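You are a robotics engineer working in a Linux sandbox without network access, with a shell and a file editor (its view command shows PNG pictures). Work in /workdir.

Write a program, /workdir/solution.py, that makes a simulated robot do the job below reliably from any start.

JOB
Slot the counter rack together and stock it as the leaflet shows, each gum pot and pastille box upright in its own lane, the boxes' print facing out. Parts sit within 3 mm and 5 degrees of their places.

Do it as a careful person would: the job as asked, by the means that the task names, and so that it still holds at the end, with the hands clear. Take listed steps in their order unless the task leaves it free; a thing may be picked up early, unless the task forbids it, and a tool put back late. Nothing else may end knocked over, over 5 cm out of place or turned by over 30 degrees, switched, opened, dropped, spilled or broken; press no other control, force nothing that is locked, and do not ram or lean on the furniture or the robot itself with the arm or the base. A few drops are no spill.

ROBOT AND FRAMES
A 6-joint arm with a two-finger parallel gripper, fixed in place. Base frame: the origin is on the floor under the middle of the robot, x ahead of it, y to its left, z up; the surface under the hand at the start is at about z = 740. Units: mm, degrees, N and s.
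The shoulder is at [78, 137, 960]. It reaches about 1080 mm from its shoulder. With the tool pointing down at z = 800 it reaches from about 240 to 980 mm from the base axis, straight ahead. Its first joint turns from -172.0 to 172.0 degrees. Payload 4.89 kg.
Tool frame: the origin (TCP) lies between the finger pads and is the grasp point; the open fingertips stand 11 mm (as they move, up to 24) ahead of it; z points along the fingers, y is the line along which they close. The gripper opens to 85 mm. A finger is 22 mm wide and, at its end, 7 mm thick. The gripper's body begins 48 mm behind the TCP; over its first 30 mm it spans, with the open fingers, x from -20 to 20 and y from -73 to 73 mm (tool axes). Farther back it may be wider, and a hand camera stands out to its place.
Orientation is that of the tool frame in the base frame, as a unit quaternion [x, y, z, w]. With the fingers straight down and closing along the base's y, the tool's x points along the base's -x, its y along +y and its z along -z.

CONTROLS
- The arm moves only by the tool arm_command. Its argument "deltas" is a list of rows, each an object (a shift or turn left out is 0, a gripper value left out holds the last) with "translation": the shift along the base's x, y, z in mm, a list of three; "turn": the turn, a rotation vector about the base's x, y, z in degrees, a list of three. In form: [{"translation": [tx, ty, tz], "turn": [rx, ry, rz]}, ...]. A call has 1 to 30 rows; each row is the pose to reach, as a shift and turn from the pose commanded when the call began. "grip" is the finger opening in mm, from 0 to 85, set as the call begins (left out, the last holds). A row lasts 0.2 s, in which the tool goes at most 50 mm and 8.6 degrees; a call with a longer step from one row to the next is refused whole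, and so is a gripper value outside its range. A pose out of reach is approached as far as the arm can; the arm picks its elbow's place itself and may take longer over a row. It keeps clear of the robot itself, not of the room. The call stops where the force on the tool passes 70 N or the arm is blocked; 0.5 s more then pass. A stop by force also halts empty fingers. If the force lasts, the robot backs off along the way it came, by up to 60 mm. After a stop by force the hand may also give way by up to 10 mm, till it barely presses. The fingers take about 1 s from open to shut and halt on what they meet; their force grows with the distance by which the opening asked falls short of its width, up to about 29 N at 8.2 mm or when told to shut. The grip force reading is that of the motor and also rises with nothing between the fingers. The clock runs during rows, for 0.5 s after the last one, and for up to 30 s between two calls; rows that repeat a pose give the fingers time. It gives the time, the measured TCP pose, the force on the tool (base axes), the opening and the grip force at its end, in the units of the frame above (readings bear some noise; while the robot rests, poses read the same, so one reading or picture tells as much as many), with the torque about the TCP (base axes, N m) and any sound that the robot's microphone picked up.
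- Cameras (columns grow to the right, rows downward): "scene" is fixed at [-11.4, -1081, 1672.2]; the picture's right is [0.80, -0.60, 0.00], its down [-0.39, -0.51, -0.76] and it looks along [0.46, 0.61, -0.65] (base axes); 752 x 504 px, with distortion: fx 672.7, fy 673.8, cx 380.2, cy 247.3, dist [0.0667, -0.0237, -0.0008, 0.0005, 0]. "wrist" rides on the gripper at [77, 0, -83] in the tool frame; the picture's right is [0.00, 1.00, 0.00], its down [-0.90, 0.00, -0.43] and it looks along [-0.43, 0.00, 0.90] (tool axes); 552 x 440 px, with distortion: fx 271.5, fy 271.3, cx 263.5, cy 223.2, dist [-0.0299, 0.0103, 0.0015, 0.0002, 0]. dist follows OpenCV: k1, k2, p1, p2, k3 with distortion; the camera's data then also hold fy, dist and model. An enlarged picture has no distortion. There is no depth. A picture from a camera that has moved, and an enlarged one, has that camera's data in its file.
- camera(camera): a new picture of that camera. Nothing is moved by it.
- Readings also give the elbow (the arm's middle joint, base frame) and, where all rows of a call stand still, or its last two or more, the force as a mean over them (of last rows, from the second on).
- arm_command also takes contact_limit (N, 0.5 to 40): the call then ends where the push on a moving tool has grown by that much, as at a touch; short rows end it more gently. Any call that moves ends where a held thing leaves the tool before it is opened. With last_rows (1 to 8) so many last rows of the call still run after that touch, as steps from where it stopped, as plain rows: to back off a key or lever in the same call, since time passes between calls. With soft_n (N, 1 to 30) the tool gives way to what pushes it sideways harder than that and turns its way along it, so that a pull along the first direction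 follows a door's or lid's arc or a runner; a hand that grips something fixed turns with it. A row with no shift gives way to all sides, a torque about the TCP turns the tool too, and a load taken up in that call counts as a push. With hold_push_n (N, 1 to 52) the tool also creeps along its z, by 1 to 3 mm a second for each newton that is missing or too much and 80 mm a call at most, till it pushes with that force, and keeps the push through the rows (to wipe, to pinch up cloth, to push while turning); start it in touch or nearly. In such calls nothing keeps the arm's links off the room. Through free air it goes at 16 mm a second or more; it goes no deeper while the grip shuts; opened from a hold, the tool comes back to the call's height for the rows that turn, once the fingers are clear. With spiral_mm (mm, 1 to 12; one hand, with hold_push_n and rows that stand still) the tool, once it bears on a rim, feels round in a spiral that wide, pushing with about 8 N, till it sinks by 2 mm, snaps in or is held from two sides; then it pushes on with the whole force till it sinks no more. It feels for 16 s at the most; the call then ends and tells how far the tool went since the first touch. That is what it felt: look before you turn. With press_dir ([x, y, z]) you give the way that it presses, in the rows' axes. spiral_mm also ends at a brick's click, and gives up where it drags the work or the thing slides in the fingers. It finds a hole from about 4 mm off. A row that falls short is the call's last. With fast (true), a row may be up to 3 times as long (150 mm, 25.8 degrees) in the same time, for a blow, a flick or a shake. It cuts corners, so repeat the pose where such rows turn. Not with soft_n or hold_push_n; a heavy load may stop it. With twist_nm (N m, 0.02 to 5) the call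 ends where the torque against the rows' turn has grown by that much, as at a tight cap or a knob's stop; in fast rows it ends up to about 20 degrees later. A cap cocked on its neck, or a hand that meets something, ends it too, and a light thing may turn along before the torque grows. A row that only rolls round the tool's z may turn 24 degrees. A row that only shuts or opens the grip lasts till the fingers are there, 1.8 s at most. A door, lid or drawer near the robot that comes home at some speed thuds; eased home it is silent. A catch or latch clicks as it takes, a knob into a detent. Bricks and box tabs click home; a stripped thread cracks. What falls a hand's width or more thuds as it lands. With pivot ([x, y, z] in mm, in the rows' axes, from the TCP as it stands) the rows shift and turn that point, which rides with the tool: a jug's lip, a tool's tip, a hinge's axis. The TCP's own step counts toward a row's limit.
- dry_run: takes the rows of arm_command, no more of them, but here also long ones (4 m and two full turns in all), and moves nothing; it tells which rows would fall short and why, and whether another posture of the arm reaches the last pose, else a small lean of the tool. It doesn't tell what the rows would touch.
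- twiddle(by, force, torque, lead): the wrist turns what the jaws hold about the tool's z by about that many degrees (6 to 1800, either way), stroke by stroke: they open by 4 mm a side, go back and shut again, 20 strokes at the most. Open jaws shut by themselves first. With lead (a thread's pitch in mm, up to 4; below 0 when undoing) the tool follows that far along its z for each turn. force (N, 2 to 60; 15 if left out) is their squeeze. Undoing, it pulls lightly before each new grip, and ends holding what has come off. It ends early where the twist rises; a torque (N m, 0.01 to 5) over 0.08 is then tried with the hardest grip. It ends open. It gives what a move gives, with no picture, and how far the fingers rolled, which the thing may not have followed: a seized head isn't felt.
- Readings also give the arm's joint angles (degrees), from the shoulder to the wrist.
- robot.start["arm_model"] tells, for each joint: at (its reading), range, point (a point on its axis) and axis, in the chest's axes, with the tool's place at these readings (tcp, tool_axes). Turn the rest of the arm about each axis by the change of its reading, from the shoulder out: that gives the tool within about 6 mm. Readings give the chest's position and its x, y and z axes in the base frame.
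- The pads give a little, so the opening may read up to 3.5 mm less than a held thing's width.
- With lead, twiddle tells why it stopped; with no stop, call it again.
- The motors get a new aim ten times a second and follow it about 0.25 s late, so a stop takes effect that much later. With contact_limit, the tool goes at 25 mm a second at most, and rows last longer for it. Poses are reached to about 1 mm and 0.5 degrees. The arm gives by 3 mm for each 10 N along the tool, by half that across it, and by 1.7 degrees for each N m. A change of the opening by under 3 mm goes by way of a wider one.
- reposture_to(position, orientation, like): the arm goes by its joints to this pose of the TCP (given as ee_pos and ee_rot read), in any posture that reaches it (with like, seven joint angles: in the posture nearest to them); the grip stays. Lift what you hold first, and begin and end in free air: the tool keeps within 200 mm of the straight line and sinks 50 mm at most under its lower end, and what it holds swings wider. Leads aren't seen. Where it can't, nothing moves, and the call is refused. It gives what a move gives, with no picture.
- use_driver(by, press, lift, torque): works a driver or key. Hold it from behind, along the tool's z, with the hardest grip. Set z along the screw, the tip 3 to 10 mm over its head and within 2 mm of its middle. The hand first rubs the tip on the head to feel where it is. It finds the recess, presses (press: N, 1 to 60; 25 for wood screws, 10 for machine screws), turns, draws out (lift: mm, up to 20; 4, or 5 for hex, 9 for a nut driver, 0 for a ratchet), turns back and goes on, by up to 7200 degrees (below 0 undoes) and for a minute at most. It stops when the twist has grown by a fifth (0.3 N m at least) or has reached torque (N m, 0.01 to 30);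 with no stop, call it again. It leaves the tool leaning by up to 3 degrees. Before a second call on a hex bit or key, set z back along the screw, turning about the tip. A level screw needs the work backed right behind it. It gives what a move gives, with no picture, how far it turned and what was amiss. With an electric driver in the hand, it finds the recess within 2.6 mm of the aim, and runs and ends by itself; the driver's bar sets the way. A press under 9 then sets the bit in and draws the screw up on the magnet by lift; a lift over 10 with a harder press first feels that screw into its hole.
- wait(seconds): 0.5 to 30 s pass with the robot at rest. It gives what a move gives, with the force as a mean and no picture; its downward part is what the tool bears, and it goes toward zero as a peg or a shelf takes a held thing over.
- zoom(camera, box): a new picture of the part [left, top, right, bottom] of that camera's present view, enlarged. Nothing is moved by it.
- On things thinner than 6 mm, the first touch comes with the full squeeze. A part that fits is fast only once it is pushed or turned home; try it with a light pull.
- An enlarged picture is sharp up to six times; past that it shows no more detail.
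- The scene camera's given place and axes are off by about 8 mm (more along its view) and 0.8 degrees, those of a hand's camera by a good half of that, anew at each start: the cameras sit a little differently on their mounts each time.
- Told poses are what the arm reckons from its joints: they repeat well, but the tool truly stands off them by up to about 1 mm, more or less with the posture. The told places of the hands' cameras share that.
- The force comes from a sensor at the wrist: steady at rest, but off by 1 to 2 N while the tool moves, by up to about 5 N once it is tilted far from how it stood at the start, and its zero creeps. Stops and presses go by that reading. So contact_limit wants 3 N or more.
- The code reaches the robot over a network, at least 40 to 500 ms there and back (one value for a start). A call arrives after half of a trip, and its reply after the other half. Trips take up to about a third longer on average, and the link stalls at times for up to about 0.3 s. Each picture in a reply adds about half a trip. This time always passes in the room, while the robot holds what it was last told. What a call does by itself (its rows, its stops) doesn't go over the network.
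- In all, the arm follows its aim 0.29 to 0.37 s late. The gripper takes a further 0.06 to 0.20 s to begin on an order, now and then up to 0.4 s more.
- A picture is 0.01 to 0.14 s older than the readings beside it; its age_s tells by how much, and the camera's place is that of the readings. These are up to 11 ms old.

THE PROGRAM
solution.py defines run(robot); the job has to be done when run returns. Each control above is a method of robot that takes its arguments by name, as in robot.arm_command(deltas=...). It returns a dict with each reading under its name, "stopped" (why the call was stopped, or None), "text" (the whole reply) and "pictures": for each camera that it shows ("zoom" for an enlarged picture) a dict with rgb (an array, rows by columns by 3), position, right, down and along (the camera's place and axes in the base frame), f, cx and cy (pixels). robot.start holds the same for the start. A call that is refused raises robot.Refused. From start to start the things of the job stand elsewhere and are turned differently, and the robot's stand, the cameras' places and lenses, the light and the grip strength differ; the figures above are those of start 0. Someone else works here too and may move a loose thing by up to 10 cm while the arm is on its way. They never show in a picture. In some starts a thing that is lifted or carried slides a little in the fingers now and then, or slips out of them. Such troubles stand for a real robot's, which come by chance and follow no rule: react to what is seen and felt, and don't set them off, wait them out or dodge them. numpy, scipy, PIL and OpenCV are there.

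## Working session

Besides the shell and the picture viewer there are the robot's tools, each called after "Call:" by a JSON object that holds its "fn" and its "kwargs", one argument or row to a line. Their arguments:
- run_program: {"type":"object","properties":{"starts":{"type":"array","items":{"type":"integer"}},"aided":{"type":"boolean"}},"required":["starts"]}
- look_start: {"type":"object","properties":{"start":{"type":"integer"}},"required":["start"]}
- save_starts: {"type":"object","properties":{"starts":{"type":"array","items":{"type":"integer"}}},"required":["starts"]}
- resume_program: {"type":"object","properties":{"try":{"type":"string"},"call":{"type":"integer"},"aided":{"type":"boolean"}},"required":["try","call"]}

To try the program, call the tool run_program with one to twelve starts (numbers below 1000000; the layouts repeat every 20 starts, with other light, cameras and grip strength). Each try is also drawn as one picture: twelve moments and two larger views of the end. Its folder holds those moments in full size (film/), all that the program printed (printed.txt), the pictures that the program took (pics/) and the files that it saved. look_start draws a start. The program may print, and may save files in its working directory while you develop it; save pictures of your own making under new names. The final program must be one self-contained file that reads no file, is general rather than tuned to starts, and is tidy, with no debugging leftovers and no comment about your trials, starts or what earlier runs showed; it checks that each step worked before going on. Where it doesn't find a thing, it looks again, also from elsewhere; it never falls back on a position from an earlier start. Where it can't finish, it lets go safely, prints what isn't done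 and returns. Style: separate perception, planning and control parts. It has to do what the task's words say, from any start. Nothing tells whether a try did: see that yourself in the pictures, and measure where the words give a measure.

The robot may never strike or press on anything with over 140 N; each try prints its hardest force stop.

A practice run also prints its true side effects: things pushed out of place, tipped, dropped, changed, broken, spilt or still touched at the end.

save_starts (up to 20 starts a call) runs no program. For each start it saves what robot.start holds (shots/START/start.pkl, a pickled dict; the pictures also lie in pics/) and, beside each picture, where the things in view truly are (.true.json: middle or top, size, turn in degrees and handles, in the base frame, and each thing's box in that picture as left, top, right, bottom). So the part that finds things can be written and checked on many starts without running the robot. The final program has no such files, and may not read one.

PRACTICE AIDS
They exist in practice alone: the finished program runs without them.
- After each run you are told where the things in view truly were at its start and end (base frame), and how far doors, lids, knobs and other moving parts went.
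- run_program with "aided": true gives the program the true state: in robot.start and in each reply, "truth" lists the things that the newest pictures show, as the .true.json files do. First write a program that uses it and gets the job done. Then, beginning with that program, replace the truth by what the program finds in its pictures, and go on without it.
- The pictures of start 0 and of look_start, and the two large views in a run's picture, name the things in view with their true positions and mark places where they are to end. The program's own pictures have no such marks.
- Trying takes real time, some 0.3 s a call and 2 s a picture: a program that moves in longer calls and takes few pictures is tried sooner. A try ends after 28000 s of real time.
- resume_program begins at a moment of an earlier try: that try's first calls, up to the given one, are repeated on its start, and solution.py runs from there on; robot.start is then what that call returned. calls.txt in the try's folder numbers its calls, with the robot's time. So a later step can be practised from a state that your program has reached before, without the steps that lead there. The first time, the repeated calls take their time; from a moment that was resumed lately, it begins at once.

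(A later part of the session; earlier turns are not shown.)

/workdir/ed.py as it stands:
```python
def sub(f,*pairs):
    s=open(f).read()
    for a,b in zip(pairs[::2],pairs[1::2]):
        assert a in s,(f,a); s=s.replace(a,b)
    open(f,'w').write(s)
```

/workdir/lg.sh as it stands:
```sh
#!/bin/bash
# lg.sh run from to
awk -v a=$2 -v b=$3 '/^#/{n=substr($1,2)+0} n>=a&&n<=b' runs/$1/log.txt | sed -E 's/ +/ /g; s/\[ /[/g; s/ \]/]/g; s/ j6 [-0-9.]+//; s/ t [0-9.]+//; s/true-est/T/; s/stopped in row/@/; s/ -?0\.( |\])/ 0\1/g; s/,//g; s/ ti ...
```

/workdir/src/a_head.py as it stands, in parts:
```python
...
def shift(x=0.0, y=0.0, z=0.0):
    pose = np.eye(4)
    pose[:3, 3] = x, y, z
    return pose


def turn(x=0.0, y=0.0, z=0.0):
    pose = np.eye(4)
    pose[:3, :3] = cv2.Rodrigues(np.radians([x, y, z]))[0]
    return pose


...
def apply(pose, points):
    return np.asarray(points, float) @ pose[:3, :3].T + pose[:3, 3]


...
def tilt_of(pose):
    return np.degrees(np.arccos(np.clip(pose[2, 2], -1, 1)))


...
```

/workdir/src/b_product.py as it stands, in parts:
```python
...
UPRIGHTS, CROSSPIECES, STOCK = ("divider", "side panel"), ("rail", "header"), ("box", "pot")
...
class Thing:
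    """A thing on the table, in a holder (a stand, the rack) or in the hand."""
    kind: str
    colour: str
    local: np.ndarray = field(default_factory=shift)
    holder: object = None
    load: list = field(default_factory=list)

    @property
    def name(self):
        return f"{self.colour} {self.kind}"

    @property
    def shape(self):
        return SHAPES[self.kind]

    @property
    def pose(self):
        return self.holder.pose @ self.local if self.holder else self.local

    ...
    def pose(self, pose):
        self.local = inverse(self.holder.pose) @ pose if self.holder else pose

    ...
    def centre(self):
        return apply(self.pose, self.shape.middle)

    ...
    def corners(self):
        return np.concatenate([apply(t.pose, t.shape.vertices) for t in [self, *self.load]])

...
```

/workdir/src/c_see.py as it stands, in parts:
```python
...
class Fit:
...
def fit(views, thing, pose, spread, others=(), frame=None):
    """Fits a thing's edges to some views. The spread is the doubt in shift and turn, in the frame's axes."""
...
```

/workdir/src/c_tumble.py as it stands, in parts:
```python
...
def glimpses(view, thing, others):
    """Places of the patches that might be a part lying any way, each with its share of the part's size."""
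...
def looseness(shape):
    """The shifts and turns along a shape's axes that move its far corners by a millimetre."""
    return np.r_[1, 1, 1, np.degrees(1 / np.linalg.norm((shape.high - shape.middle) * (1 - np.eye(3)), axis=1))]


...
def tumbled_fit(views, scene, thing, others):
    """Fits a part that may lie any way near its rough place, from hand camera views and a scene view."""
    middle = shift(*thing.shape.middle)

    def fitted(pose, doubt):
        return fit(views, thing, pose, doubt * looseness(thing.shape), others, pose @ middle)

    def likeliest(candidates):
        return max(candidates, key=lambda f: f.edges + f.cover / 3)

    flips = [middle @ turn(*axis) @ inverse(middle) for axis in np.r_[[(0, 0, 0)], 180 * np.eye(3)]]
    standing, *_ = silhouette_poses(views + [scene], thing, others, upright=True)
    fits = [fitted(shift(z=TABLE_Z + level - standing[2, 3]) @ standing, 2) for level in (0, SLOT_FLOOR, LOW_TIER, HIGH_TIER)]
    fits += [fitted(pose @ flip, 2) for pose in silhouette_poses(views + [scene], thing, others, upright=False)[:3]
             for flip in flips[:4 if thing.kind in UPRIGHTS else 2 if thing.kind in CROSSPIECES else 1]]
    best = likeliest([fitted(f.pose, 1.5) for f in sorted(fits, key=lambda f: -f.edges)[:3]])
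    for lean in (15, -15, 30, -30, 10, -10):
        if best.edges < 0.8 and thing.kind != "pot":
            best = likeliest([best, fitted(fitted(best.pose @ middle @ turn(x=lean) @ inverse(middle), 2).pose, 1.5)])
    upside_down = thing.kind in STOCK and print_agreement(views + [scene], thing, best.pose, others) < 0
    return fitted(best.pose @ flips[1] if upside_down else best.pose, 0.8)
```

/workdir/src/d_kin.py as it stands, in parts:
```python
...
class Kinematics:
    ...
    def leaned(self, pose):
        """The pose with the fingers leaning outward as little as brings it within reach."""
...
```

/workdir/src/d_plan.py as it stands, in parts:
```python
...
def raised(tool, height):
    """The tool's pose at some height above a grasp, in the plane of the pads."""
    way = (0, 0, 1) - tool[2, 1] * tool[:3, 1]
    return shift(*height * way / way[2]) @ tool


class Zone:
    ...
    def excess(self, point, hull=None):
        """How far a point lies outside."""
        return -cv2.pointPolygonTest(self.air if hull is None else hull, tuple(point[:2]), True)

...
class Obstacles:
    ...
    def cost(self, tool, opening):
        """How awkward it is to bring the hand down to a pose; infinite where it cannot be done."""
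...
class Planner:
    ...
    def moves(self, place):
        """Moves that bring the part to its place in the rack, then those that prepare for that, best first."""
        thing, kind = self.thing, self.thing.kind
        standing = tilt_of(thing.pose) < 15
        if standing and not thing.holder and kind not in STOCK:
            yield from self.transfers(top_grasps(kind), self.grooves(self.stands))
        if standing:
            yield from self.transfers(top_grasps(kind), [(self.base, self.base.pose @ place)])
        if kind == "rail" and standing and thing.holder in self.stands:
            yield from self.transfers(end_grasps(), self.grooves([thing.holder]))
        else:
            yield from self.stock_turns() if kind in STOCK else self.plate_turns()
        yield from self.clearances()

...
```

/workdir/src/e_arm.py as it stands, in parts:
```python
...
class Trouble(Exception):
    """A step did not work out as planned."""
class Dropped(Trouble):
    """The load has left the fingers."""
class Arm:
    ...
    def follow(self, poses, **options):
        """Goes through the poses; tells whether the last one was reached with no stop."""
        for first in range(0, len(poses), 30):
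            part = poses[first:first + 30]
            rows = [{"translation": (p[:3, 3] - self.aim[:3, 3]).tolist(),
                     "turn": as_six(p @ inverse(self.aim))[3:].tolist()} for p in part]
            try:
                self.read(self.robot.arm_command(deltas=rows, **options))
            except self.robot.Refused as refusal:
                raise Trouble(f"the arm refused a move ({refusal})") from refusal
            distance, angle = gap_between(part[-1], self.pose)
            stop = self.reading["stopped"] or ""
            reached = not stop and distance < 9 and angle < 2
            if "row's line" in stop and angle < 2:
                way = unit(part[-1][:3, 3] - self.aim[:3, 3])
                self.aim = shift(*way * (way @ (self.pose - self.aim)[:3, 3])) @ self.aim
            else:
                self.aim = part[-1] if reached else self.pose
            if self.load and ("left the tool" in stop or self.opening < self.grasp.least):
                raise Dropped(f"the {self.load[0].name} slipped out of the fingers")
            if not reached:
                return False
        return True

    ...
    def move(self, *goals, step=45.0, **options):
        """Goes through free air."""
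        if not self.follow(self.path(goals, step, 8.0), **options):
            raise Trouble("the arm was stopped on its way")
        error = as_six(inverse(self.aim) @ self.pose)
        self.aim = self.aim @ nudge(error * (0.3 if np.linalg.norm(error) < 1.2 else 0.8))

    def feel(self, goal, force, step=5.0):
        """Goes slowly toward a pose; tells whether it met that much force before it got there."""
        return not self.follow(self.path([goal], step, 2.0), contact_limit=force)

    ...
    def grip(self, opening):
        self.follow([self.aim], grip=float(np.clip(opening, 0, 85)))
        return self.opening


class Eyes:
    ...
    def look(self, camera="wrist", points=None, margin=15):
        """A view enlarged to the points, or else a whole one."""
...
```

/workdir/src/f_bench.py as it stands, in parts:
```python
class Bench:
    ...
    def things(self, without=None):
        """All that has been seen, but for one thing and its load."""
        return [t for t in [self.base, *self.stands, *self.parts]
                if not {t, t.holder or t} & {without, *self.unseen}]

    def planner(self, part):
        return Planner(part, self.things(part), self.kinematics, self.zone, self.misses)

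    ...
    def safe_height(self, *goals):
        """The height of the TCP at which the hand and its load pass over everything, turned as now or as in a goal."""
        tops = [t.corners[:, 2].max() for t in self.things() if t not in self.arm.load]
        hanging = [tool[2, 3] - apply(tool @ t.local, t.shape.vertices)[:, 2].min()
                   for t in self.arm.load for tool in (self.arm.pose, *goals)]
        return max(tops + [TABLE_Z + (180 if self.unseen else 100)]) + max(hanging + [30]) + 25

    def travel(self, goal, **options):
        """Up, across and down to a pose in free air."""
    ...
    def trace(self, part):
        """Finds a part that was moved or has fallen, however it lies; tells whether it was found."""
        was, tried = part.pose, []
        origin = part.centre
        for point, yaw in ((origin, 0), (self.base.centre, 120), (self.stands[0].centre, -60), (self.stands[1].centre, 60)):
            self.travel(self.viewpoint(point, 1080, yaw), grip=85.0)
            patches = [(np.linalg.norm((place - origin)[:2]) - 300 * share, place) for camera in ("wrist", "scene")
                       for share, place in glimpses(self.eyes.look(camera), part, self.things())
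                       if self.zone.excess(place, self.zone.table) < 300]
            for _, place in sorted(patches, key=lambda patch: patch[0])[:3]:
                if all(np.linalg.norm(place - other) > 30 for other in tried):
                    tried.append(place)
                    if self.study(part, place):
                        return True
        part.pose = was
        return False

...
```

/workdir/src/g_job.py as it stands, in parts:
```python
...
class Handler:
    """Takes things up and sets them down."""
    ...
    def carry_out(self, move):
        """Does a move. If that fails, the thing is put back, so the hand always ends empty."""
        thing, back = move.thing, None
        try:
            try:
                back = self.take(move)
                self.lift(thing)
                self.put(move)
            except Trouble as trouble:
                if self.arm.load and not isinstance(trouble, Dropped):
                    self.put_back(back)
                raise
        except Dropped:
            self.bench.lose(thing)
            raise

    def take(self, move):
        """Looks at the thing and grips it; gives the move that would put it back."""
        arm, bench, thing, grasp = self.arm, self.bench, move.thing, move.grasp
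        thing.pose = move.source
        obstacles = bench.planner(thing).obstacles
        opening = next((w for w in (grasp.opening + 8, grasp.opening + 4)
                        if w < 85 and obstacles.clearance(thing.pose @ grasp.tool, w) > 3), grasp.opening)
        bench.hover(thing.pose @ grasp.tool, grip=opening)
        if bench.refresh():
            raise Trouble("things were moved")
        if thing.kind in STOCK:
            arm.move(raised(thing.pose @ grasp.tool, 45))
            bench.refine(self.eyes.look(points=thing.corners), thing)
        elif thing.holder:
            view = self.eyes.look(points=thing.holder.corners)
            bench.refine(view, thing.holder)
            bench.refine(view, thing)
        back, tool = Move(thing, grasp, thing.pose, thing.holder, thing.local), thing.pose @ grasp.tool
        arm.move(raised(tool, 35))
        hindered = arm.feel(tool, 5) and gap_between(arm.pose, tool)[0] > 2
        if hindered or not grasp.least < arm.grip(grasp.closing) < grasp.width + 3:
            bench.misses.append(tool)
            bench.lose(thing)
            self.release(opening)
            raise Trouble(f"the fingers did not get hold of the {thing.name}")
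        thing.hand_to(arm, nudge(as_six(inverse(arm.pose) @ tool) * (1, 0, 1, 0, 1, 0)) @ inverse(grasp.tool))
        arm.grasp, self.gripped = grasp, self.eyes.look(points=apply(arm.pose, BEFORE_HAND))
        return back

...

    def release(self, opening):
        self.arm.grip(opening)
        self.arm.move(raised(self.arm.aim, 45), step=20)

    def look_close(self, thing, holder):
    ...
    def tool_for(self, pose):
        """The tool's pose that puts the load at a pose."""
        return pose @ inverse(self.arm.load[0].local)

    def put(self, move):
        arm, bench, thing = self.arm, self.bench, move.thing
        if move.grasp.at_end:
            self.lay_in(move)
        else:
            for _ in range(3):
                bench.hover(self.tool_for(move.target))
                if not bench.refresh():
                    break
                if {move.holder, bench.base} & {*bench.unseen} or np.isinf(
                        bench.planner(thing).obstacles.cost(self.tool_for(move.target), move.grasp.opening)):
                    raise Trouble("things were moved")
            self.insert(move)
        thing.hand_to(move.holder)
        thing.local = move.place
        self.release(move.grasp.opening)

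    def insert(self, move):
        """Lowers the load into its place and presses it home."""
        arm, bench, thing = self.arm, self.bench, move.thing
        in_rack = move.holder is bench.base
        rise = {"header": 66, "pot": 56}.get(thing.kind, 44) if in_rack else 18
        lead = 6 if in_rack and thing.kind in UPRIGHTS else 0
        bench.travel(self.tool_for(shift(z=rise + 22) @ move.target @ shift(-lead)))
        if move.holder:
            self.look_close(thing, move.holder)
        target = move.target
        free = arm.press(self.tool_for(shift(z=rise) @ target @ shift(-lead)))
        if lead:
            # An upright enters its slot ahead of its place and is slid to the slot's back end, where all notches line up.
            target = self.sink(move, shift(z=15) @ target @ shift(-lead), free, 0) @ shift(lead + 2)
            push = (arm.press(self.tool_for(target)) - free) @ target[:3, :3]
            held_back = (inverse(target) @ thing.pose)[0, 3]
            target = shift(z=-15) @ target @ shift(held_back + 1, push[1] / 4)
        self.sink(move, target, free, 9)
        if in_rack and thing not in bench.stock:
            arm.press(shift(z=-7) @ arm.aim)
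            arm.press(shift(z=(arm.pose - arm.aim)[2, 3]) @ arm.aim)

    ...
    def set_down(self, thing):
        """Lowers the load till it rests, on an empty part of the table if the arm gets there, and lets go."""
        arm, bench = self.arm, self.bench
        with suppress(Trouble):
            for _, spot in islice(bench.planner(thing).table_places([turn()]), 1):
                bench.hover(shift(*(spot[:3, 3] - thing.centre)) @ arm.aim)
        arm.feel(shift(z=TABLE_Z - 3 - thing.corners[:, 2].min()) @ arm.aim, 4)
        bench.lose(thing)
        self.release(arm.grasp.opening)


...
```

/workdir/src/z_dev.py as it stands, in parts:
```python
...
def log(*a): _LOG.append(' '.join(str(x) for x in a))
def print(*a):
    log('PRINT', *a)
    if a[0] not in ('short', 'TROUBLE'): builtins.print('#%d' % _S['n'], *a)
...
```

Call:
{"fn": "run_program", "kwargs": {
  "starts": [23,24],
  "aided": true
}}

```text
start 23: the program ran to its end; ended at 762 s after 331 calls; force stops 0; side effects: none; picture: runs/025_start23/film.png
truly, at the start (base frame, mm): rack base middle [551.0, -124.0, 761.0], turned -84.0 degrees; side panel middle [565.0, 186.0, 795.0], turned 16.0 degrees; lane divider middle [586.0, 113.0, 778.0], turned 16.0 degrees; lane divider middle [575.0, 150.0, 778.0], turned 16.0 degrees; side panel middle [596.0, 77.0, 795.0], turned 16.0 degrees; price rail middle [490.0, -335.0, 762.0], turned 32.0 degrees; price rail middle [510.0, -367.0, 762.0], turned 32.0 degrees; header board middle [530.0, -400.0, 813.0], turned 32.0 degrees; gum pot middle [579.0, -567.0, 775.0], turned 59.0 degrees; gum pot middle [804.0, -174.0, 775.0], turned -48.0 degrees; gum pot middle [728.0, -501.0, 775.0], turned -130.0 degrees;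 pastille box middle [389.0, 191.0, 780.0], turned 82.0 degrees; pastille box middle [704.0, 26.0, 780.0], turned 49.0 degrees; pastille box middle [724.0, 307.0, 780.0], turned 155.0 degrees; grooved stand middle [581.0, 132.0, 749.0], turned -74.0 degrees
truly, at the end (base frame, mm): rack base middle [553.0, -123.0, 761.0], turned -85.0 degrees; side panel middle [561.0, -220.0, 795.0], turned 5.0 degrees; lane divider middle [549.0, -91.0, 778.0], turned 5.0 degrees; lane divider middle [555.0, -156.0, 778.0], turned 5.0 degrees; side panel middle [543.0, -26.0, 795.0], turned 5.0 degrees; price rail middle [554.0, -123.0, 797.0], turned -85.0 degrees; price rail middle [499.0, -128.0, 772.0], turned -84.0 degrees; header board middle [605.0, -118.0, 848.0], turned -85.0 degrees; gum pot middle [518.0, -62.0, 793.0], turned 144.0 degrees; gum pot middle [525.0, -126.0, 793.0], turned -41.0 degrees; gum pot middle [531.0, -189.0, 793.0], turned -96.0 degrees; pastille box middle [574.0, -55.0, 823.0], turned 95.0 degrees; pastille box middle [581.0, -120.0, 823.0], turned 96.0 degrees; pastille box middle [586.0, -185.0, 823.0], turned 96.0 degrees; grooved stand middle [580.0, 132.0, 749.0], turned -74.0 degrees; grooved stand middle [510.0, -367.0, 749.0], turned -58.0 degrees
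#331 The rack is built and stocked.

start 24: the program ran to its end; ended at 813 s after 338 calls; force stops 0; side effects: none; picture: runs/025_start24/film.png
truly, at the start (base frame, mm): rack base middle [550.0, -237.0, 761.0], turned -11.0 degrees; side panel middle [641.0, 107.0, 795.0], turned 23.0 degrees; lane divider middle [671.0, 37.0, 778.0], turned 23.0 degrees; lane divider middle [656.0, 72.0, 778.0], turned 23.0 degrees; side panel middle [686.0, 2.0, 795.0], turned 23.0 degrees; price rail middle [824.0, -313.0, 762.0], turned 35.0 degrees; price rail middle [846.0, -344.0, 762.0], turned 35.0 degrees; header board middle [868.0, -375.0, 813.0], turned 35.0 degrees; gum pot middle [611.0, -395.0, 775.0], turned -137.0 degrees; gum pot middle [892.0, -530.0, 775.0], turned -85.0 degrees; gum pot middle [682.0, -571.0, 775.0], turned 123.0 degrees; pastille box middle [750.0, -172.0, 780.0], turned -147.0 degrees; pastille box middle [661.0, 182.0, 780.0], turned 179.0 degrees; pastille box middle [831.0, 131.0, 780.0], turned 142.0 degrees; grooved stand middle [663.0, 55.0, 749.0], turned -67.0 degrees
truly, at the end (base frame, mm): rack base middle [550.0, -237.0, 761.0], turned -11.0 degrees; side panel middle [642.0, 107.0, 795.0], turned 23.0 degrees; lane divider middle [671.0, 37.0, 778.0], turned 23.0 degrees; lane divider middle [888.0, -96.0, 742.0], turned 6.0 degrees; side panel middle [686.0, 2.0, 795.0], turned 23.0 degrees; price rail middle [824.0, -313.0, 762.0], turned 35.0 degrees; price rail middle [846.0, -344.0, 762.0], turned 35.0 degrees; header board middle [868.0, -375.0, 813.0], turned 35.0 degrees; gum pot middle [611.0, -395.0, 775.0], turned -137.0 degrees; gum pot middle [892.0, -530.0, 775.0],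 turned -85.0 degrees; gum pot middle [682.0, -571.0, 775.0], turned 123.0 degrees; pastille box middle [750.0, -173.0, 780.0], turned -147.0 degrees; pastille box middle [661.0, 182.0, 780.0], turned 179.0 degrees; pastille box middle [831.0, 131.0, 780.0], turned 142.0 degrees; grooved stand middle [664.0, 55.0, 749.0], turned -67.0 degrees; leaflet middle [1097.0, -245.0, 873.0], turned -95.0 degrees
#337 Stopped: the arm was stopped on its way.
#338 Not done: white divider, white divider, teal side panel, teal side panel, yellow rail, yellow rail, teal header, purple box, red box, orange box, blue pot, green pot, pink pot
```

```bash
cd /workdir && cat > ev.sh <<'E'
#!/bin/bash
# ev.sh run : events only
awk '/^#/{n=$1} /MOVE|TROUBLE|tumbled|resemblance|>> find|NOTE|heard|left the tool|Error|stopped in/{ if ($0 !~ /TOUCH/) print n, $0}' runs/$1/log.txt | sed -E 's/ +/ /g; s/\[ /[/g; s/ \]/]/g; s/array//; s/PRINT //; s/\. / /g; s/^(#[0-9]+) #[0-9]+/\1/' | cut -c1-${2:-170}
E
chmod +x ev.sh; ./ev.sh 025_start24 | head -50; ./lg.sh 025_start24 15 40
```

```text
 >> find brown base
#14 = MOVE white divider tilt 0>0 base lean 0>0 w5 [670 39 778.] [518 -229 747.]
#23 arm 15 t 49.3 [670.5, 38.2, 963.8] F [0.2, -0.3, 0.5] w 0.0 33.6 j6 -32.3 stopped in row 8: the held thing left the tool
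#23 TROUBLE put the white divider slipped out of the fingers
#23 >> find white divider
#33 = tumbled_fit (([655.33, 73.15, 748.24]), 0, 'e0.87 c0.61')
#33 = MOVE white divider tilt 0>0 panel stand lean 0>0 w5 [655 73 779.] [670 39 748.]
#43 TROUBLE insert the arm was stopped on its way
#44 TROUBLE put the arm was stopped on its way
#49 >> find white divider
#59 = tumbled_fit (([859.97, -35.5 , 740.59]), 0, 'e0.85 c0.85')
#59 = MOVE white divider tilt 0>0 panel stand lean 0>0 w5 [860 -36 771.] [670 39 748.]
#69 TROUBLE insert the arm was stopped on its way
#70 arm 12 t 140.9 [858.2, -34.4, 950.5] F [-0.3, -0.4, 0.7] w 0.0 8.1 j6 -35.7 heard: thud
#70 TROUBLE put the white divider slipped out of the fingers
#70 >> find white divider
#80 = tumbled_fit (([844.08, -36.16, 742.35]), 90, 'e0.92 c0.99')
#80 = MOVE white divider tilt 90>90 None lean 45>45 w61 [859 -63 743.] [880 -89 805.]
#95 = MOVE white divider tilt 90>0 panel stand lean 45>45 w5 [860 -66 805.] [652 31 748.]
#97 >> find white divider
#107 = tumbled_fit (([879.9 , 17.18, 742.61]), 90, 'e0.81 c0.99')
#107 = refresh NOTE moved
#107 TROUBLE take things were moved
#107 = MOVE white divider tilt 90>90 None lean 38>52 w61 [883 -13 743.] [881 -58 805.]
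#121 = MOVE white divider tilt 90>0 panel stand lean 45>45 w5 [860 -36 805.] [652 31 748.]
#123 >> find white divider
#133 = tumbled_fit (([908.22, -23.79, 742.57]), 90, 'e0.91 c0.98')
#133 = refresh NOTE moved
#133 TROUBLE take things were moved
#133 = MOVE white divider tilt 90>90 panel stand lean 45>45 w61 [895 4 743.] [687 46 813.]
#143 TROUBLE insert the arm was stopped on its way
#144 TROUBLE put the arm was stopped on its way
#148 >> find white divider
#158 = tumbled_fit (([910.65, -137.03, 742.3]), 90, 'e0.89 c0.98')
#158 = MOVE white divider tilt 90>90 None lean 0>0 w61 [893 -113 743.] [894 -65 742.]
#172 = MOVE white divider tilt 90>90 panel stand lean 45>45 w36 [890 -96 742.] [642 27 813.]
#183 TROUBLE insert the arm was stopped on its way
#184 TROUBLE put the arm was stopped on its way
#189 >> find white divider
#199 = tumbled_fit (([891.25, -61.9 , 742.63]), 90, 'e0.93 c0.98')
#199 = MOVE white divider tilt 90>90 panel stand lean 45>45 w36 [889 -92 743.] [642 27 813.]
#210 TROUBLE insert the arm was stopped on its way
#211 TROUBLE put the arm was stopped on its way
#216 >> find white divider
#226 = tumbled_fit (([889.95, -63.09, 743.]), 90, 'e0.91 c0.99')
#226 = MOVE white divider tilt 90>90 panel stand lean 45>45 w36 [889 -94 743.] [642 27 813.]
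#237 TROUBLE insert the arm was stopped on its way
#238 TROUBLE put the arm was stopped on its way
#243 >> find white divider
#253 = tumbled_fit (([888.66, -62.47, 742.65]), 90, 'e0.93 c0.98')
#15 arm 6 {'grip': 9.5} [670.9 38.6 933.3] F [0.8 0.2 0.6] w 9.2 0.0 
#16 zoom wrist [0 0 552 440]
 fit25 refit wood panel stand [0.34 -0.24 -0.2 0.01 -0.02 -0.03] e0.82 c0.76 T [0.1 -0.8 0.2] yaw -0.1
 fit26 refit wood panel stand [0.34 -0.25 -0.2 0.01 -0.02 -0.03] e0.81 c0.76 T [0.1 -0.8 0.2] yaw -0.1
 fit27 follow red box [0.09 -0.67 0 0. 0 -0.03] e0.90 c0.85 T [1.5 -0.2 0] yaw 0.0
 = refresh False
#17 zoom wrist [175 92 381 304]
 fit28 refit wood panel stand [0.57 0.12 -0.12 0.05 -0.01 0.01] e0.81 c0.77 T [-0.3 -1.1 0.1] yaw -0.2
 fit29 refit wood panel stand [0.57 0.12 -0.12 0.05 -0.01 0.01] e0.81 c0.77 T [-0.3 -1.1 0.1] yaw -0.2
 fit30 refit white divider [0.09 0.16 0.03 0.16 0 -0.04] e0.95 c0.99 T [0.1 -1.7 -0.4] yaw -0.1
#18 arm 4 [670.8 38.8 849.0] F [0.4 0.0 0.4] w 9.2 0.0 
#19 arm 10 {'cont': 5} [671.0 38.9 813.4] F [0.4 0.5 0.6] w 9.2 0.1 
#20 arm 1 {'grip': 0.0} [671.0 38.9 813.5] F [0.5 0.3 0.4] w 4.8 41.4 mean force: [0.47 0.28 0.53]
#21 zoom wrist [86 2 423 378]
#22 arm 5 {'cont': 12} [671.2 38.7 827.7] F [0.6 -0.4 -0.7] w 4.8 42.1 
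>> put white divider
#23 arm 15 [670.5 38.2 963.8] F [0.2 -0.3 0.5] w 0.0 33.6 @ 8: the held thing left the tool
PRINT TROUBLE put the white divider slipped out of the fingers
>> find white divider
#24 arm 8 {'grip': 85.0} [689.9 34.9 1079.5] F [0.5 0.3 -0.2] w 84.8 0.0 
#25 zoom wrist [0 0 552 440]
#26 zoom scene [0 0 752 504]
#27 arm 13 [670.4 80.3 974.4] F [0.6 -0.1 0.4] w 84.8 0.1 
#28 zoom wrist [164 112 352 289]
#29 arm 13 [626.8 42.5 975.2] F [0.6 0.3 0.3] w 84.8 0.0 
#30 zoom wrist [166 113 352 288]
#31 arm 13 [656.8 -7.4 974.8] F [0.2 0.3 0.3] w 84.8 0.0 
#32 zoom wrist [172 118 351 287]
#33 zoom scene [218 140 348 270]
 = tumbled_fit (array([655.33 73.15 748.24]) 0 'e0.87 c0.61')
 = MOVE white divider tilt 0>0 panel stand lean 0>0 w5 [655. 73. 779.] [670. 39. 748.]
>> take white divider
#34 arm 9 {'grip': 9.5} [655.9 73.8 932.7] F [0.3 -0.4 0.1] w 8.8 0.0 
#35 zoom wrist [0 0 552 440]
 fit31 refit wood panel stand [-0.14 -0.52 -0.04 0 -0.04 -0.01] e0.78 c0.76 T [0. -0.7 0.2] yaw -0.2
 fit32 refit wood panel stand [-0.15 -0.52 -0.04 0.01 -0.04 0] e0.79 c0.76 T [0.1 -0.7 0.2] yaw -0.2
 fit33 follow red box [0.31 -0.61 0 0. 0 0.41] e0.93 c0.88 T [1.3 -0.3 0] yaw -0.4
 = refresh False
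#36 arm 4 [656.3 73.8 849.1] F [1.1 0.2 0.3] w 8.8 0.0 
#37 arm 9 {'cont': 5} [656.5 73.6 814.0] F [-0.2 -0.1 0.7] w 8.8 0.1 
#38 arm 1 {'grip': 0.0} [656.3 73.6 813.7] F [0.0 -0.3 0.8] w 4.8 41.8 mean force: [0.13 -0.18 0.82]
#39 zoom wrist [86 2 423 378]
#40 arm 5 {'cont': 12} [656.4 73.6 827.9] F [0.4 -0.2 -0.8] w 4.8 41.7 
>> put white divider
```

View /workdir/runs/025_start24/film.png

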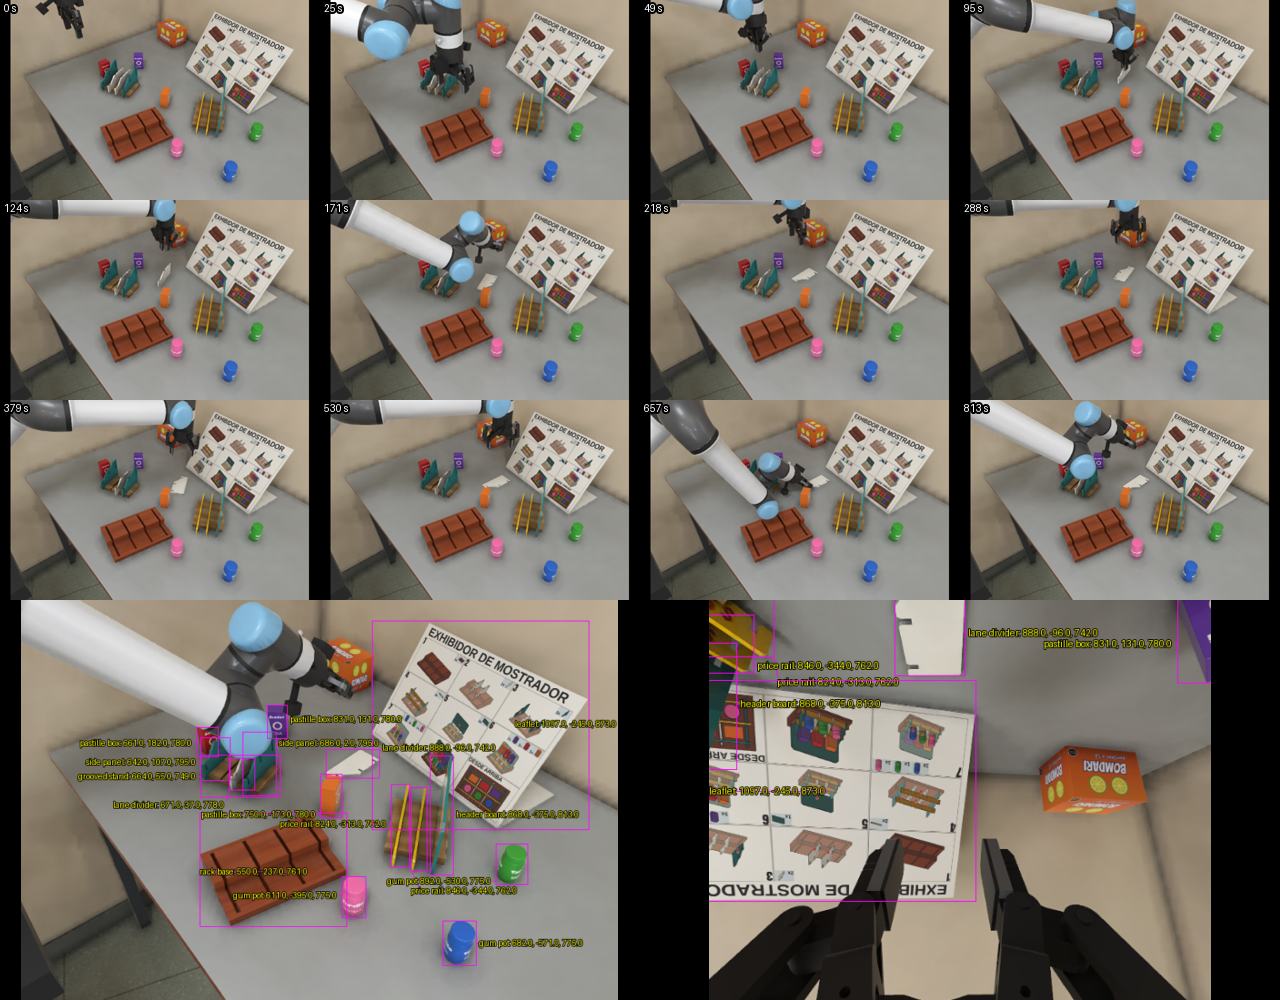

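```bash
cd /workdir; ./lg.sh 025_start24 41 49 | grep -v fit; ./lg.sh 025_start24 81 96 | grep -v fit;  ./lg.sh 025_start24 134 148 | grep -v fit; ./ev.sh 025_start23 | grep -v MOVE
```

```text
#41 arm 7 [671.2 39.2 968.8] F [0.1 0.0 -0.6] w 4.8 41.8 
#42 zoom wrist [0 0 552 440]
 = refresh False
>> insert white divider
#43 arm 5 [672.8 37.2 873.2] F [-7.3 -2.0 44.0] w 4.8 41.7 
PRINT TROUBLE insert the arm was stopped on its way
>> put_back white divider
>> put white divider
#44 arm 6 [654.6 75.8 949.1] F [0.9 -0.1 -0.2] w 4.8 41.7 
PRINT TROUBLE put the arm was stopped on its way
>> set_down white divider
#45 arm 9 [862.1 -36.0 969.3] F [0.1 0.1 -0.6] w 4.8 41.3 
#46 arm 30 {'cont': 4} [862.3 -35.8 827.4] F [0.6 0.0 0.3] w 4.8 42.0 
#47 arm 6 {'cont': 4} [862.2 -35.3 805.3] F [0.5 -0.2 0.8] w 4.8 41.3 @ 6: TOUCH
#48 arm 1 {'grip': 9.5} [861.7 -35.7 805.3] F [0.0 -0.1 0.4] w 10.0 0.1 mean force: [0.16 0.01 0.28]
#49 arm 5 [861.8 -35.7 850.0] F [0.2 0.0 -0.1] w 10.0 0.1 
>> find white divider
#81 arm 13 {'grip': np.float64(73.5)} [867.0 -58.4 932.8] F [-0.8 -0.4 0.0] w 73.2 0.1 
#82 zoom wrist [0 0 552 440]
 = refresh False
#83 arm 6 [867.0 -58.2 796.6] F [-0.7 -0.7 0.2] w 73.2 0.0 
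#84 arm 10 {'cont': 5} [867.3 -58.6 761.0] F [-0.4 0.0 0.4] w 73.2 0.1 
#85 arm 1 {'grip': 53.0} [867.2 -58.7 761.5] F [-0.4 -0.2 0.3] w 60.8 33.3 mean force: [-0.2 -0.25 0.6]
#86 zoom wrist [86 2 423 378]
#87 arm 5 {'cont': 12} [867.3 -58.5 775.2] F [0.0 -0.7 -0.6] w 60.8 34.1 
>> put white divider
#88 arm 30 [847.3 -77.4 958.2] F [0.3 -0.1 -0.7] w 60.8 33.9 
#89 arm 2 [845.6 -78.2 958.5] F [-0.4 -0.8 -0.6] w 60.8 33.9 
#90 zoom wrist [0 0 552 440]
 = refresh False
>> insert white divider
#91 arm 5 [846.0 -77.6 835.6] F [-0.3 -0.8 -0.2] w 60.8 33.4 
#92 arm 12 [845.8 -77.5 813.9] F [-0.2 -0.6 0.0] w 60.8 34.5 mean force: [-0.11 -0.54 -0.14]
>> sink white divider
#93 arm 18 {'cont': 4} [846.0 -77.9 795.6] F [0.4 -0.8 1.1] w 60.8 34.6 @ 15: TOUCH
#94 arm 1 {'grip': 65.5} [846.0 -77.9 795.5] F [0.2 -0.9 0.4] w 66.0 0.2 mean force: [-0.04 -0.6 0.54]
#95 arm 5 [845.8 -78.0 840.2] F [-0.1 -0.9 -0.3] w 66.0 0.1 
 = MOVE white divider tilt 90>0 panel stand lean 45>45 w5 [860. -66. 805.] [652. 31. 748.]
>> take white divider
#96 arm 27 {'grip': 17.5} [841.1 -43.5 932.9] F [-0.3 0.4 1.0] w 36.0 44.0 
#134 arm 13 {'grip': np.float64(73.5)} [876.6 -4.7 933.1] F [-0.2 -0.1 0.4] w 74.0 0.0 
#135 zoom wrist [0 0 552 440]
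 = refresh False
#136 arm 6 [876.6 -5.0 796.1] F [-0.1 -0.1 0.3] w 74.0 0.0 
#137 arm 9 {'cont': 5} [876.8 -5.0 761.1] F [0.2 -0.4 0.6] w 74.0 0.1 
#138 arm 1 {'grip': 53.0} [876.7 -4.9 761.3] F [-0.3 -0.5 1.0] w 60.8 33.5 mean force: [-0.18 -0.26 0.81]
#139 zoom wrist [86 2 423 378]
#140 arm 5 {'cont': 12} [876.8 -4.6 775.1] F [-0.3 -0.5 -0.8] w 60.8 34.0 
>> put white divider
#141 arm 29 [651.5 50.7 988.2] F [0.0 1.3 1.5] w 60.8 34.3 
#142 zoom wrist [0 0 552 440]
 = refresh False
>> insert white divider
#143 arm 5 [651.6 51.6 886.9] F [-4.6 0.0 33.3] w 60.8 36.3 
PRINT TROUBLE insert the arm was stopped on its way
>> put_back white divider
>> put white divider
#144 arm 27 [876.7 -5.8 974.1] F [-0.7 0.0 -0.4] w 60.8 34.2 
PRINT TROUBLE put the arm was stopped on its way
>> set_down white divider
#145 arm 5 [871.0 -103.8 933.3] F [-0.3 0.0 -0.3] w 60.8 33.7 
#146 arm 30 {'cont': 4} [870.9 -103.8 825.3] F [-0.2 -0.2 -0.3] w 60.8 34.1 @ 25: TOUCH
#147 arm 1 {'grip': 65.5} [870.9 -103.8 825.6] F [-0.3 -0.4 0.8] w 66.0 0.0 mean force: [-0.26 -0.54 0.57]
#148 arm 5 [870.6 -103.7 870.1] F [-0.7 0.3 -0.5] w 66.0 0.0 
>> find white divider
 >> find brown base
#29 = resemblance 0.95
#53 = resemblance 0.96
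#77 = resemblance 0.94
#101 = resemblance 0.94
#213 = resemblance 0.94
#234 = resemblance 0.87
#255 = resemblance 0.91
#276 = resemblance 0.8
#298 = resemblance 0.91
#320 = resemblance 0.79
```

```bash
cd /workdir && grep -rhi "commanded" runs/00*/printed.txt runs/01*/printed.txt | sed -E 's/[0-9.-]+/N/g' | cut -c1-330 | sort | uniq -c | sort -rn | head -6; grep -rhi "short\|reach" runs/00*/printed.txt | sed -E 's/[0-9.-]+/N/g' | cut -c1-330 | sort | uniq -c | sort -rn | head -4;  grep -h "^#.* arm" runs/0*/log.txt | sed -E 's/.* j6 [-0-9.]+//; s/[0-9.-]+/N/g' | sort | uniq -c | sort -rn | head -20; cat dc.py t11.py
```

```text
      2 stopped in row N: the force on the tool passed its limit at N N (the readings are from after the stop); the commanded pose is now the measured one
      1 [N  N N] {'contact_limit': N} N> N [N, N, N] [N, N, N] [N, N, N] N N stopped in row N: the force on the tool changed by as much as was asked; the commanded pose now lies on the row's line, as far along as the tool got N
      1 [ N N  N] {'contact_limit': N} N> N [N, N, N] [N, N, N] [N, N, N] N N stopped in row N: the force on the tool changed by as much as was asked; the commanded pose now lies on the row's line, as far along as the tool got N
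      1 #N ['heard: thud', 'stopped in row N: the held thing left the tool; the commanded pose is now the measured one']
      2 short [ N  N N        ] clock: N
   4154  
   1950  mean force: [N, N, N]
    390  stopped in row N: TOUCH
     23  mean force: [N, N, N]; heard: thud
      6  heard: thud; stopped in row N: the held thing left the tool
      4  mean force: [N, N, N]; stopped in row N: the held thing left the tool
      3  stopped in row N: the held thing left the tool
      2  heard: thud
from dv import *
import sys
def mkT(x):
    t=Thing(*x[:3]); return t
def dropcases(prefixes):
    for d in sorted(sum([glob.glob('runs/'+p+'*') for p in prefixes],[])):
        if not os.path.exists(d+'/cases.pkl'): continue
        R=Run(d[5:])
        for c in pickle.load(open(d+'/cases.pkl','rb')): yield R,c
if __name__=='__main__':
    ims=[]
    for i,(R,c) in enumerate(dropcases(sys.argv[1:])):
        print(i,c['thing'][:2],c['true']['centre'],c['true']['tilt'],end=' | '); ims.append(R.raw(c['ns'][3]))
    print(c['true'])
    mont(ims,'/workdir/pics/m.png',6,230)
from dc import *
from multiprocessing import Pool
C=list(dropcases(['020','021']))
def one(i):
    R,c=C[i]
    t=mkT(c['thing']); o=[mkT(x) for x in c['others']]; vs=[R.view(n) for n in c['ns'][2:]]
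    t.pose=shift(*(np.r_[c['true']['centre'][:2],760]+(8,-8,0)-t.shape.middle)); t0=time.process_time()
    f=tumbled_fit(vs[:3],vs[3],t,o); p=f.pose
    return f.pose,' '.join(map(str,[i,t.kind,'%.0fs'%(time.process_time()-t0),(apply(p,t.shape.middle)-c['true']['centre']).round(1).tolist(),c['true']['tilt'],round(tilt_of(p)),'e%.2f c%.2f'%(f.edges,f.cover)]))
if __name__=='__main__':
    I=[int(a) for a in sys.argv[1:]] or [i for i in range(len(C)) if i!=3]
    with Pool(2) as p: out=p.map(one,I,1)
    print('\n'.join(o[1] for o in out))
    if not sys.argv[1:]: pickle.dump(dict(zip(I,[o[0] for o in out])),open('t11.pkl','wb'))
```

```bash
cd /workdir && grep -rh -A14 "^short \[" runs/00*/printed.txt | cut -c1-200 | head -16
```

```text
short [ 441.28602202  344.77042618 1180.        ] clock: 9.7
ee_pos: [463.5, 286.3, 1182.7]
ee_rot: [-0.295, 0.954, 0.008, -0.041]
ft_force: [2.2, -5.5, 0.9]
ft_torque: [0.35, 0.15, -0.01]
grip_width: 75.1
finger_force: 0.1
joint angles: [19.1, 0.8, 0.0, 82.4, 78.5, 88.9, -15.4]
elbow: [62.9, 8.1, 1385.0]
joints allow a turn about the tool's z of: [190.0, -160.0]
chest position: [0.0, -0.2, 959.9]
chest axes: [[1.0, 0.0, -0.0001], [0.0, 1.0, 0.0002], [0.0001, -0.0002, 1.0]]
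stops so far: 1, the hardest at 106 N
stopped in row 9: the force on the tool passed its limit at 106 N (the readings are from after the stop); the commanded pose is now the measured one
--
short [ 441.28602202  344.77042618 1180.        ] clock: 9.5
```

```bash
cd /workdir && python3 - <<'E'
from ed import sub
sub('src/e_arm.py','''            else:
                self.aim = part[-1] if reached else self.pose
''','''            else:
                pressing = not stop and np.linalg.norm(self.reading["ft_force"]) > 10
                self.aim = part[-1] if reached or pressing else self.pose
''')
sub('src/g_job.py','''            self.release(opening)
            raise''','''            self.release(thing, opening)
            raise''','''    def release(self, opening):
        self.arm.grip(opening)
        self.arm.move(raised(self.arm.aim, 45), step=20)
''','''    def release(self, thing, opening):
        """Lets go, and rises till the fingers are above the thing."""
        arm = self.arm
        arm.grip(opening)
        rise = max(45, thing.corners[:, 2].max() + 35 - arm.aim[2, 3])
        arm.move(arm.kinematics.leaned(raised(arm.aim, rise)), step=20)
''','self.release(move.grasp.opening)','self.release(thing, move.grasp.opening)','self.release(arm.grasp.opening)','self.release(thing, arm.grasp.opening)',
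'''        bench.travel(self.tool_for(shift(z=rise + 22) @ move.target @ shift(-lead)))
''','''        if arm.feel(self.tool_for(shift(z=rise + 22) @ move.target @ shift(-lead)), 6):
            raise Trouble(f"the {thing.name} met something on its way down")
''',
'''                if {move.holder, bench.base} & {*bench.unseen} or np.isinf(
                        bench.planner(thing).obstacles.cost(self.tool_for(move.target), move.grasp.opening)):
                    raise Trouble("things were moved")
''','''                if attempt == 2 or {move.holder, bench.base} & {*bench.unseen} or np.isinf(
                        bench.planner(thing).obstacles.cost(self.tool_for(move.target), move.grasp.opening)):
                    raise Trouble("things were moved")
''','''            for _ in range(3):
                bench.hover''','''            for attempt in range(3):
                bench.hover''',
'''        thing, back = move.thing, None
''','''        thing, back = move.thing, None
        thing.likely = [move.source, move.target]
''')
sub('src/b_product.py','''    """A thing on the table, in a holder (a stand, the rack) or in the hand."""''','''    """A thing on the table, in a holder (a stand, the rack) or in the hand. If lost, it may be at a likely pose."""''',
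'''    load: list = field(default_factory=list)
''','''    load: list = field(default_factory=list)
    likely: list = field(default_factory=list)
''')
sub('src/d_plan.py','if standing and not thing.holder and kind not in STOCK:','if standing and tilt_of(thing.pose) > 0.1 and not thing.holder and kind not in STOCK:')
sub('src/c_tumble.py','''    def fitted(pose, doubt):
        return fit(views, thing, pose, doubt * looseness(thing.shape), others, pose @ middle)
''','''    def fitted(pose, doubt):
        found = fit(views, thing, pose, doubt * looseness(thing.shape), others, pose @ middle)
        twin = any(np.linalg.norm((found.pose @ middle)[:3, 3] - t.centre) < 10 for t in others if t.kind == thing.kind)
        return Fit(pose) if twin else found
''','''    best = likeliest([fitted(f.pose, 1.5)''','''    fits += [fitted(pose, np.array([8, 1, 0.5, 1, 0.5, 1])) for pose in thing.likely
             if np.linalg.norm((pose @ middle)[:3, 3] - thing.centre) < 80]
    best = likeliest([fitted(f.pose, 1.5)''')
sub('src/f_bench.py','''            patches = [(np.linalg.norm((place - origin)[:2]) - 300 * share, place) for camera in ("wrist", "scene")
                       for share, place in glimpses(self.eyes.look(camera), part, self.things())
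                       if self.zone.excess(place, self.zone.table) < 300]
            for _, place in sorted(patches, key=lambda patch: patch[0])[:3]:
                if all(np.linalg.norm(place - other) > 30 for other in tried):
''','''            clues = [(0.15, apply(pose, part.shape.middle)) for pose in part.likely]
            clues += [clue for camera in ("wrist", "scene") for clue in glimpses(self.eyes.look(camera), part, self.things())
                      if self.zone.excess(clue[1], self.zone.table) < 300]
            for _, place in sorted(clues, key=lambda clue: np.hypot(*(clue[1] - origin)[:2]) - 300 * clue[0])[:3 + len(tried) // 2]:
                if all(np.hypot(*(place - other)[:2]) > 30 for other in tried):
''')
E
cat > drops.py <<'E'
# dev hook: lets chosen parts fall in transit, once each
import random
_DROP = {}
_put = Handler.put
def _dput(self, move):
    b, arm = self.bench, self.arm; k = b.parts.index(move.thing)
    if not _DROP: _DROP['rnd'] = random.Random(int(b.base.centre[0] * 100)); _DROP['todo'] = PICK(_DROP['rnd'])
    if k in _DROP['todo'] and move.holder is b.base:
        rnd = _DROP['rnd']; _DROP['todo'].remove(k)
        top = b.kinematics.leaned(shift(z=b.safe_height() - arm.aim[2, 3]) @ arm.aim)
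        way = (b.base.centre - move.thing.centre) * (1, 1, 0) * rnd.choice([0.0, 0.05, 0.15, 0.3, 0.45, 0.6])
        arm.move(top, shift(*way) @ top @ turn(rnd.uniform(-6, 6), rnd.uniform(-8, 8)))
        log('NOTE test drop'); load, arm.load = arm.load, []; arm.grip(min(85, arm.opening + 20)); arm.load = load
        raise Dropped('test drop')
    _put(self, move)
Handler.put = _dput
_install = install
def install(bench, handler, part, place):
    if bench.parts.index(part) in ONLY:
        try: _install(bench, handler, part, place)
        except Trouble as e: print('GAVE UP', e)
E
cat > pick1.py <<'E'
ONLY = range(7, 13)
def PICK(rnd): return list(range(7, 13))
E
./build.sh "pick1.py drops.py"
```

```text
(no output)
```

Call:
{"fn": "run_program", "kwargs": {
  "starts": [100,108],
  "aided": true
}}

```text
start 100: the program ran to its end; ended at 988 s after 473 calls; force stops 0; side effects: cr pack red was dropped, not set down; cr pot green was dropped, not set down; cr pack purple was dropped, not set down; cr pot blue was dropped, not set down; cr pack orange was dropped, not set down; cr pot pink was dropped, not set down; picture: runs/026_start100/film.png
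truly, at the start (base frame, mm): rack base middle [570.0, -216.0, 761.0], turned 2.0 degrees; side panel middle [705.0, 53.0, 795.0], turned -27.0 degrees; lane divider middle [670.0, -14.0, 778.0], turned -27.0 degrees; lane divider middle [688.0, 19.0, 778.0], turned -27.0 degrees; side panel middle [653.0, -48.0, 795.0], turned -27.0 degrees; price rail middle [679.0, -395.0, 762.0], turned 34.0 degrees; price rail middle [700.0, -427.0, 762.0], turned 34.0 degrees; header board middle [722.0, -458.0, 813.0], turned 34.0 degrees; gum pot middle [441.0, -526.0, 775.0], turned 79.0 degrees; gum pot middle [625.0, -585.0, 775.0], turned -167.0 degrees; gum pot middle [513.0, -676.0, 775.0], turned -89.0 degrees; pastille box middle [641.0, 270.0, 780.0], turned -69.0 degrees; pastille box middle [703.0, 156.0, 780.0], turned -47.0 degrees; pastille box middle [746.0, -225.0, 780.0], turned 31.0 degrees
truly, at the end (base frame, mm): rack base middle [570.0, -216.0, 761.0], turned 2.0 degrees; side panel middle [705.0, 53.0, 795.0], turned -27.0 degrees; lane divider middle [670.0, -15.0, 778.0], turned -27.0 degrees; lane divider middle [688.0, 19.0, 778.0], turned -27.0 degrees; side panel middle [653.0, -48.0, 795.0], turned -27.0 degrees; price rail middle [679.0, -395.0, 762.0], turned 34.0 degrees; price rail middle [699.0, -427.0, 762.0], turned 34.0 degrees; header board middle [721.0, -458.0, 813.0], turned 34.0 degrees; gum pot middle [505.0, -245.0, 793.0], turned 71.0 degrees; gum pot middle [570.0, -242.0, 793.0], turned 149.0 degrees; gum pot middle [635.0, -242.0, 793.0], turned -94.0 degrees; pastille box middle [504.0, -190.0, 823.0], turned 2.0 degrees; pastille box middle [568.0, -188.0, 823.0], turned 2.0 degrees; pastille box middle [633.0,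 -185.0, 823.0], turned 2.0 degrees; grooved stand middle [700.0, -426.0, 749.0], turned -56.0 degrees; leaflet middle [977.0, -227.0, 873.0], turned -100.0 degrees
#473 Not done: white divider, white divider, teal side panel, teal side panel, yellow rail, yellow rail, teal header

start 108: the program ran to its end; ended at 1370 s after 622 calls; force stops 0; side effects: cr pot blue was dropped, not set down; cr pack red was dropped, not set down; cr pot pink was dropped, not set down; cr pot green was dropped, not set down; cr pack purple was dropped, not set down; picture: runs/026_start108/film.png
truly, at the start (base frame, mm): rack base middle [650.0, -131.0, 761.0], turned -174.0 degrees; side panel middle [597.0, 122.0, 795.0], turned -6.0 degrees; lane divider middle [589.0, 47.0, 778.0], turned -6.0 degrees; lane divider middle [593.0, 85.0, 778.0], turned -6.0 degrees; side panel middle [585.0, 9.0, 795.0], turned -6.0 degrees; price rail middle [715.0, -282.0, 762.0], turned -6.0 degrees; price rail middle [711.0, -319.0, 762.0], turned -6.0 degrees; header board middle [707.0, -357.0, 813.0], turned -6.0 degrees; gum pot middle [442.0, -542.0, 775.0], turned -115.0 degrees; gum pot middle [640.0, -663.0, 775.0], turned -49.0 degrees; gum pot middle [447.0, -434.0, 775.0], turned 88.0 degrees; pastille box middle [421.0, 179.0, 780.0], turned 157.0 degrees; pastille box middle [776.0, 121.0, 780.0], turned -145.0 degrees; pastille box middle [704.0, 204.0, 780.0], turned -121.0 degrees
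truly, at the end (base frame, mm): rack base middle [650.0, -131.0, 761.0], turned -174.0 degrees; side panel middle [597.0, 122.0, 795.0], turned -6.0 degrees; lane divider middle [589.0, 47.0, 778.0], turned -6.0 degrees; lane divider middle [593.0, 85.0, 778.0], turned -6.0 degrees; side panel middle [585.0, 9.0, 795.0], turned -6.0 degrees; price rail middle [715.0, -282.0, 762.0], turned -6.0 degrees; price rail middle [711.0, -319.0, 762.0], turned -6.0 degrees; header board middle [707.0, -357.0, 813.0], turned -6.0 degrees; gum pot middle [712.0, -97.0, 793.0], turned -37.0 degrees; gum pot middle [648.0, -102.0, 793.0], turned 12.0 degrees; gum pot middle [582.0, -108.0, 793.0], turned -29.0 degrees; pastille box middle [421.0, 179.0, 780.0], turned 157.0 degrees; pastille box middle [654.0, -158.0, 823.0], turned 6.0 degrees; pastille box middle [589.0, -165.0, 823.0], turned 6.0 degrees; leaflet middle [961.0, -160.0, 873.0], turned -95.0 degrees; grooved stand middle [711.0, -319.0, 749.0], turned -96.0 degrees
#278 GAVE UP there is no way to bring the orange box to its place
#622 GAVE UP the orange box was not found
#622 Not done: white divider, white divider, teal side panel, teal side panel, yellow rail, yellow rail, teal header, orange box
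```

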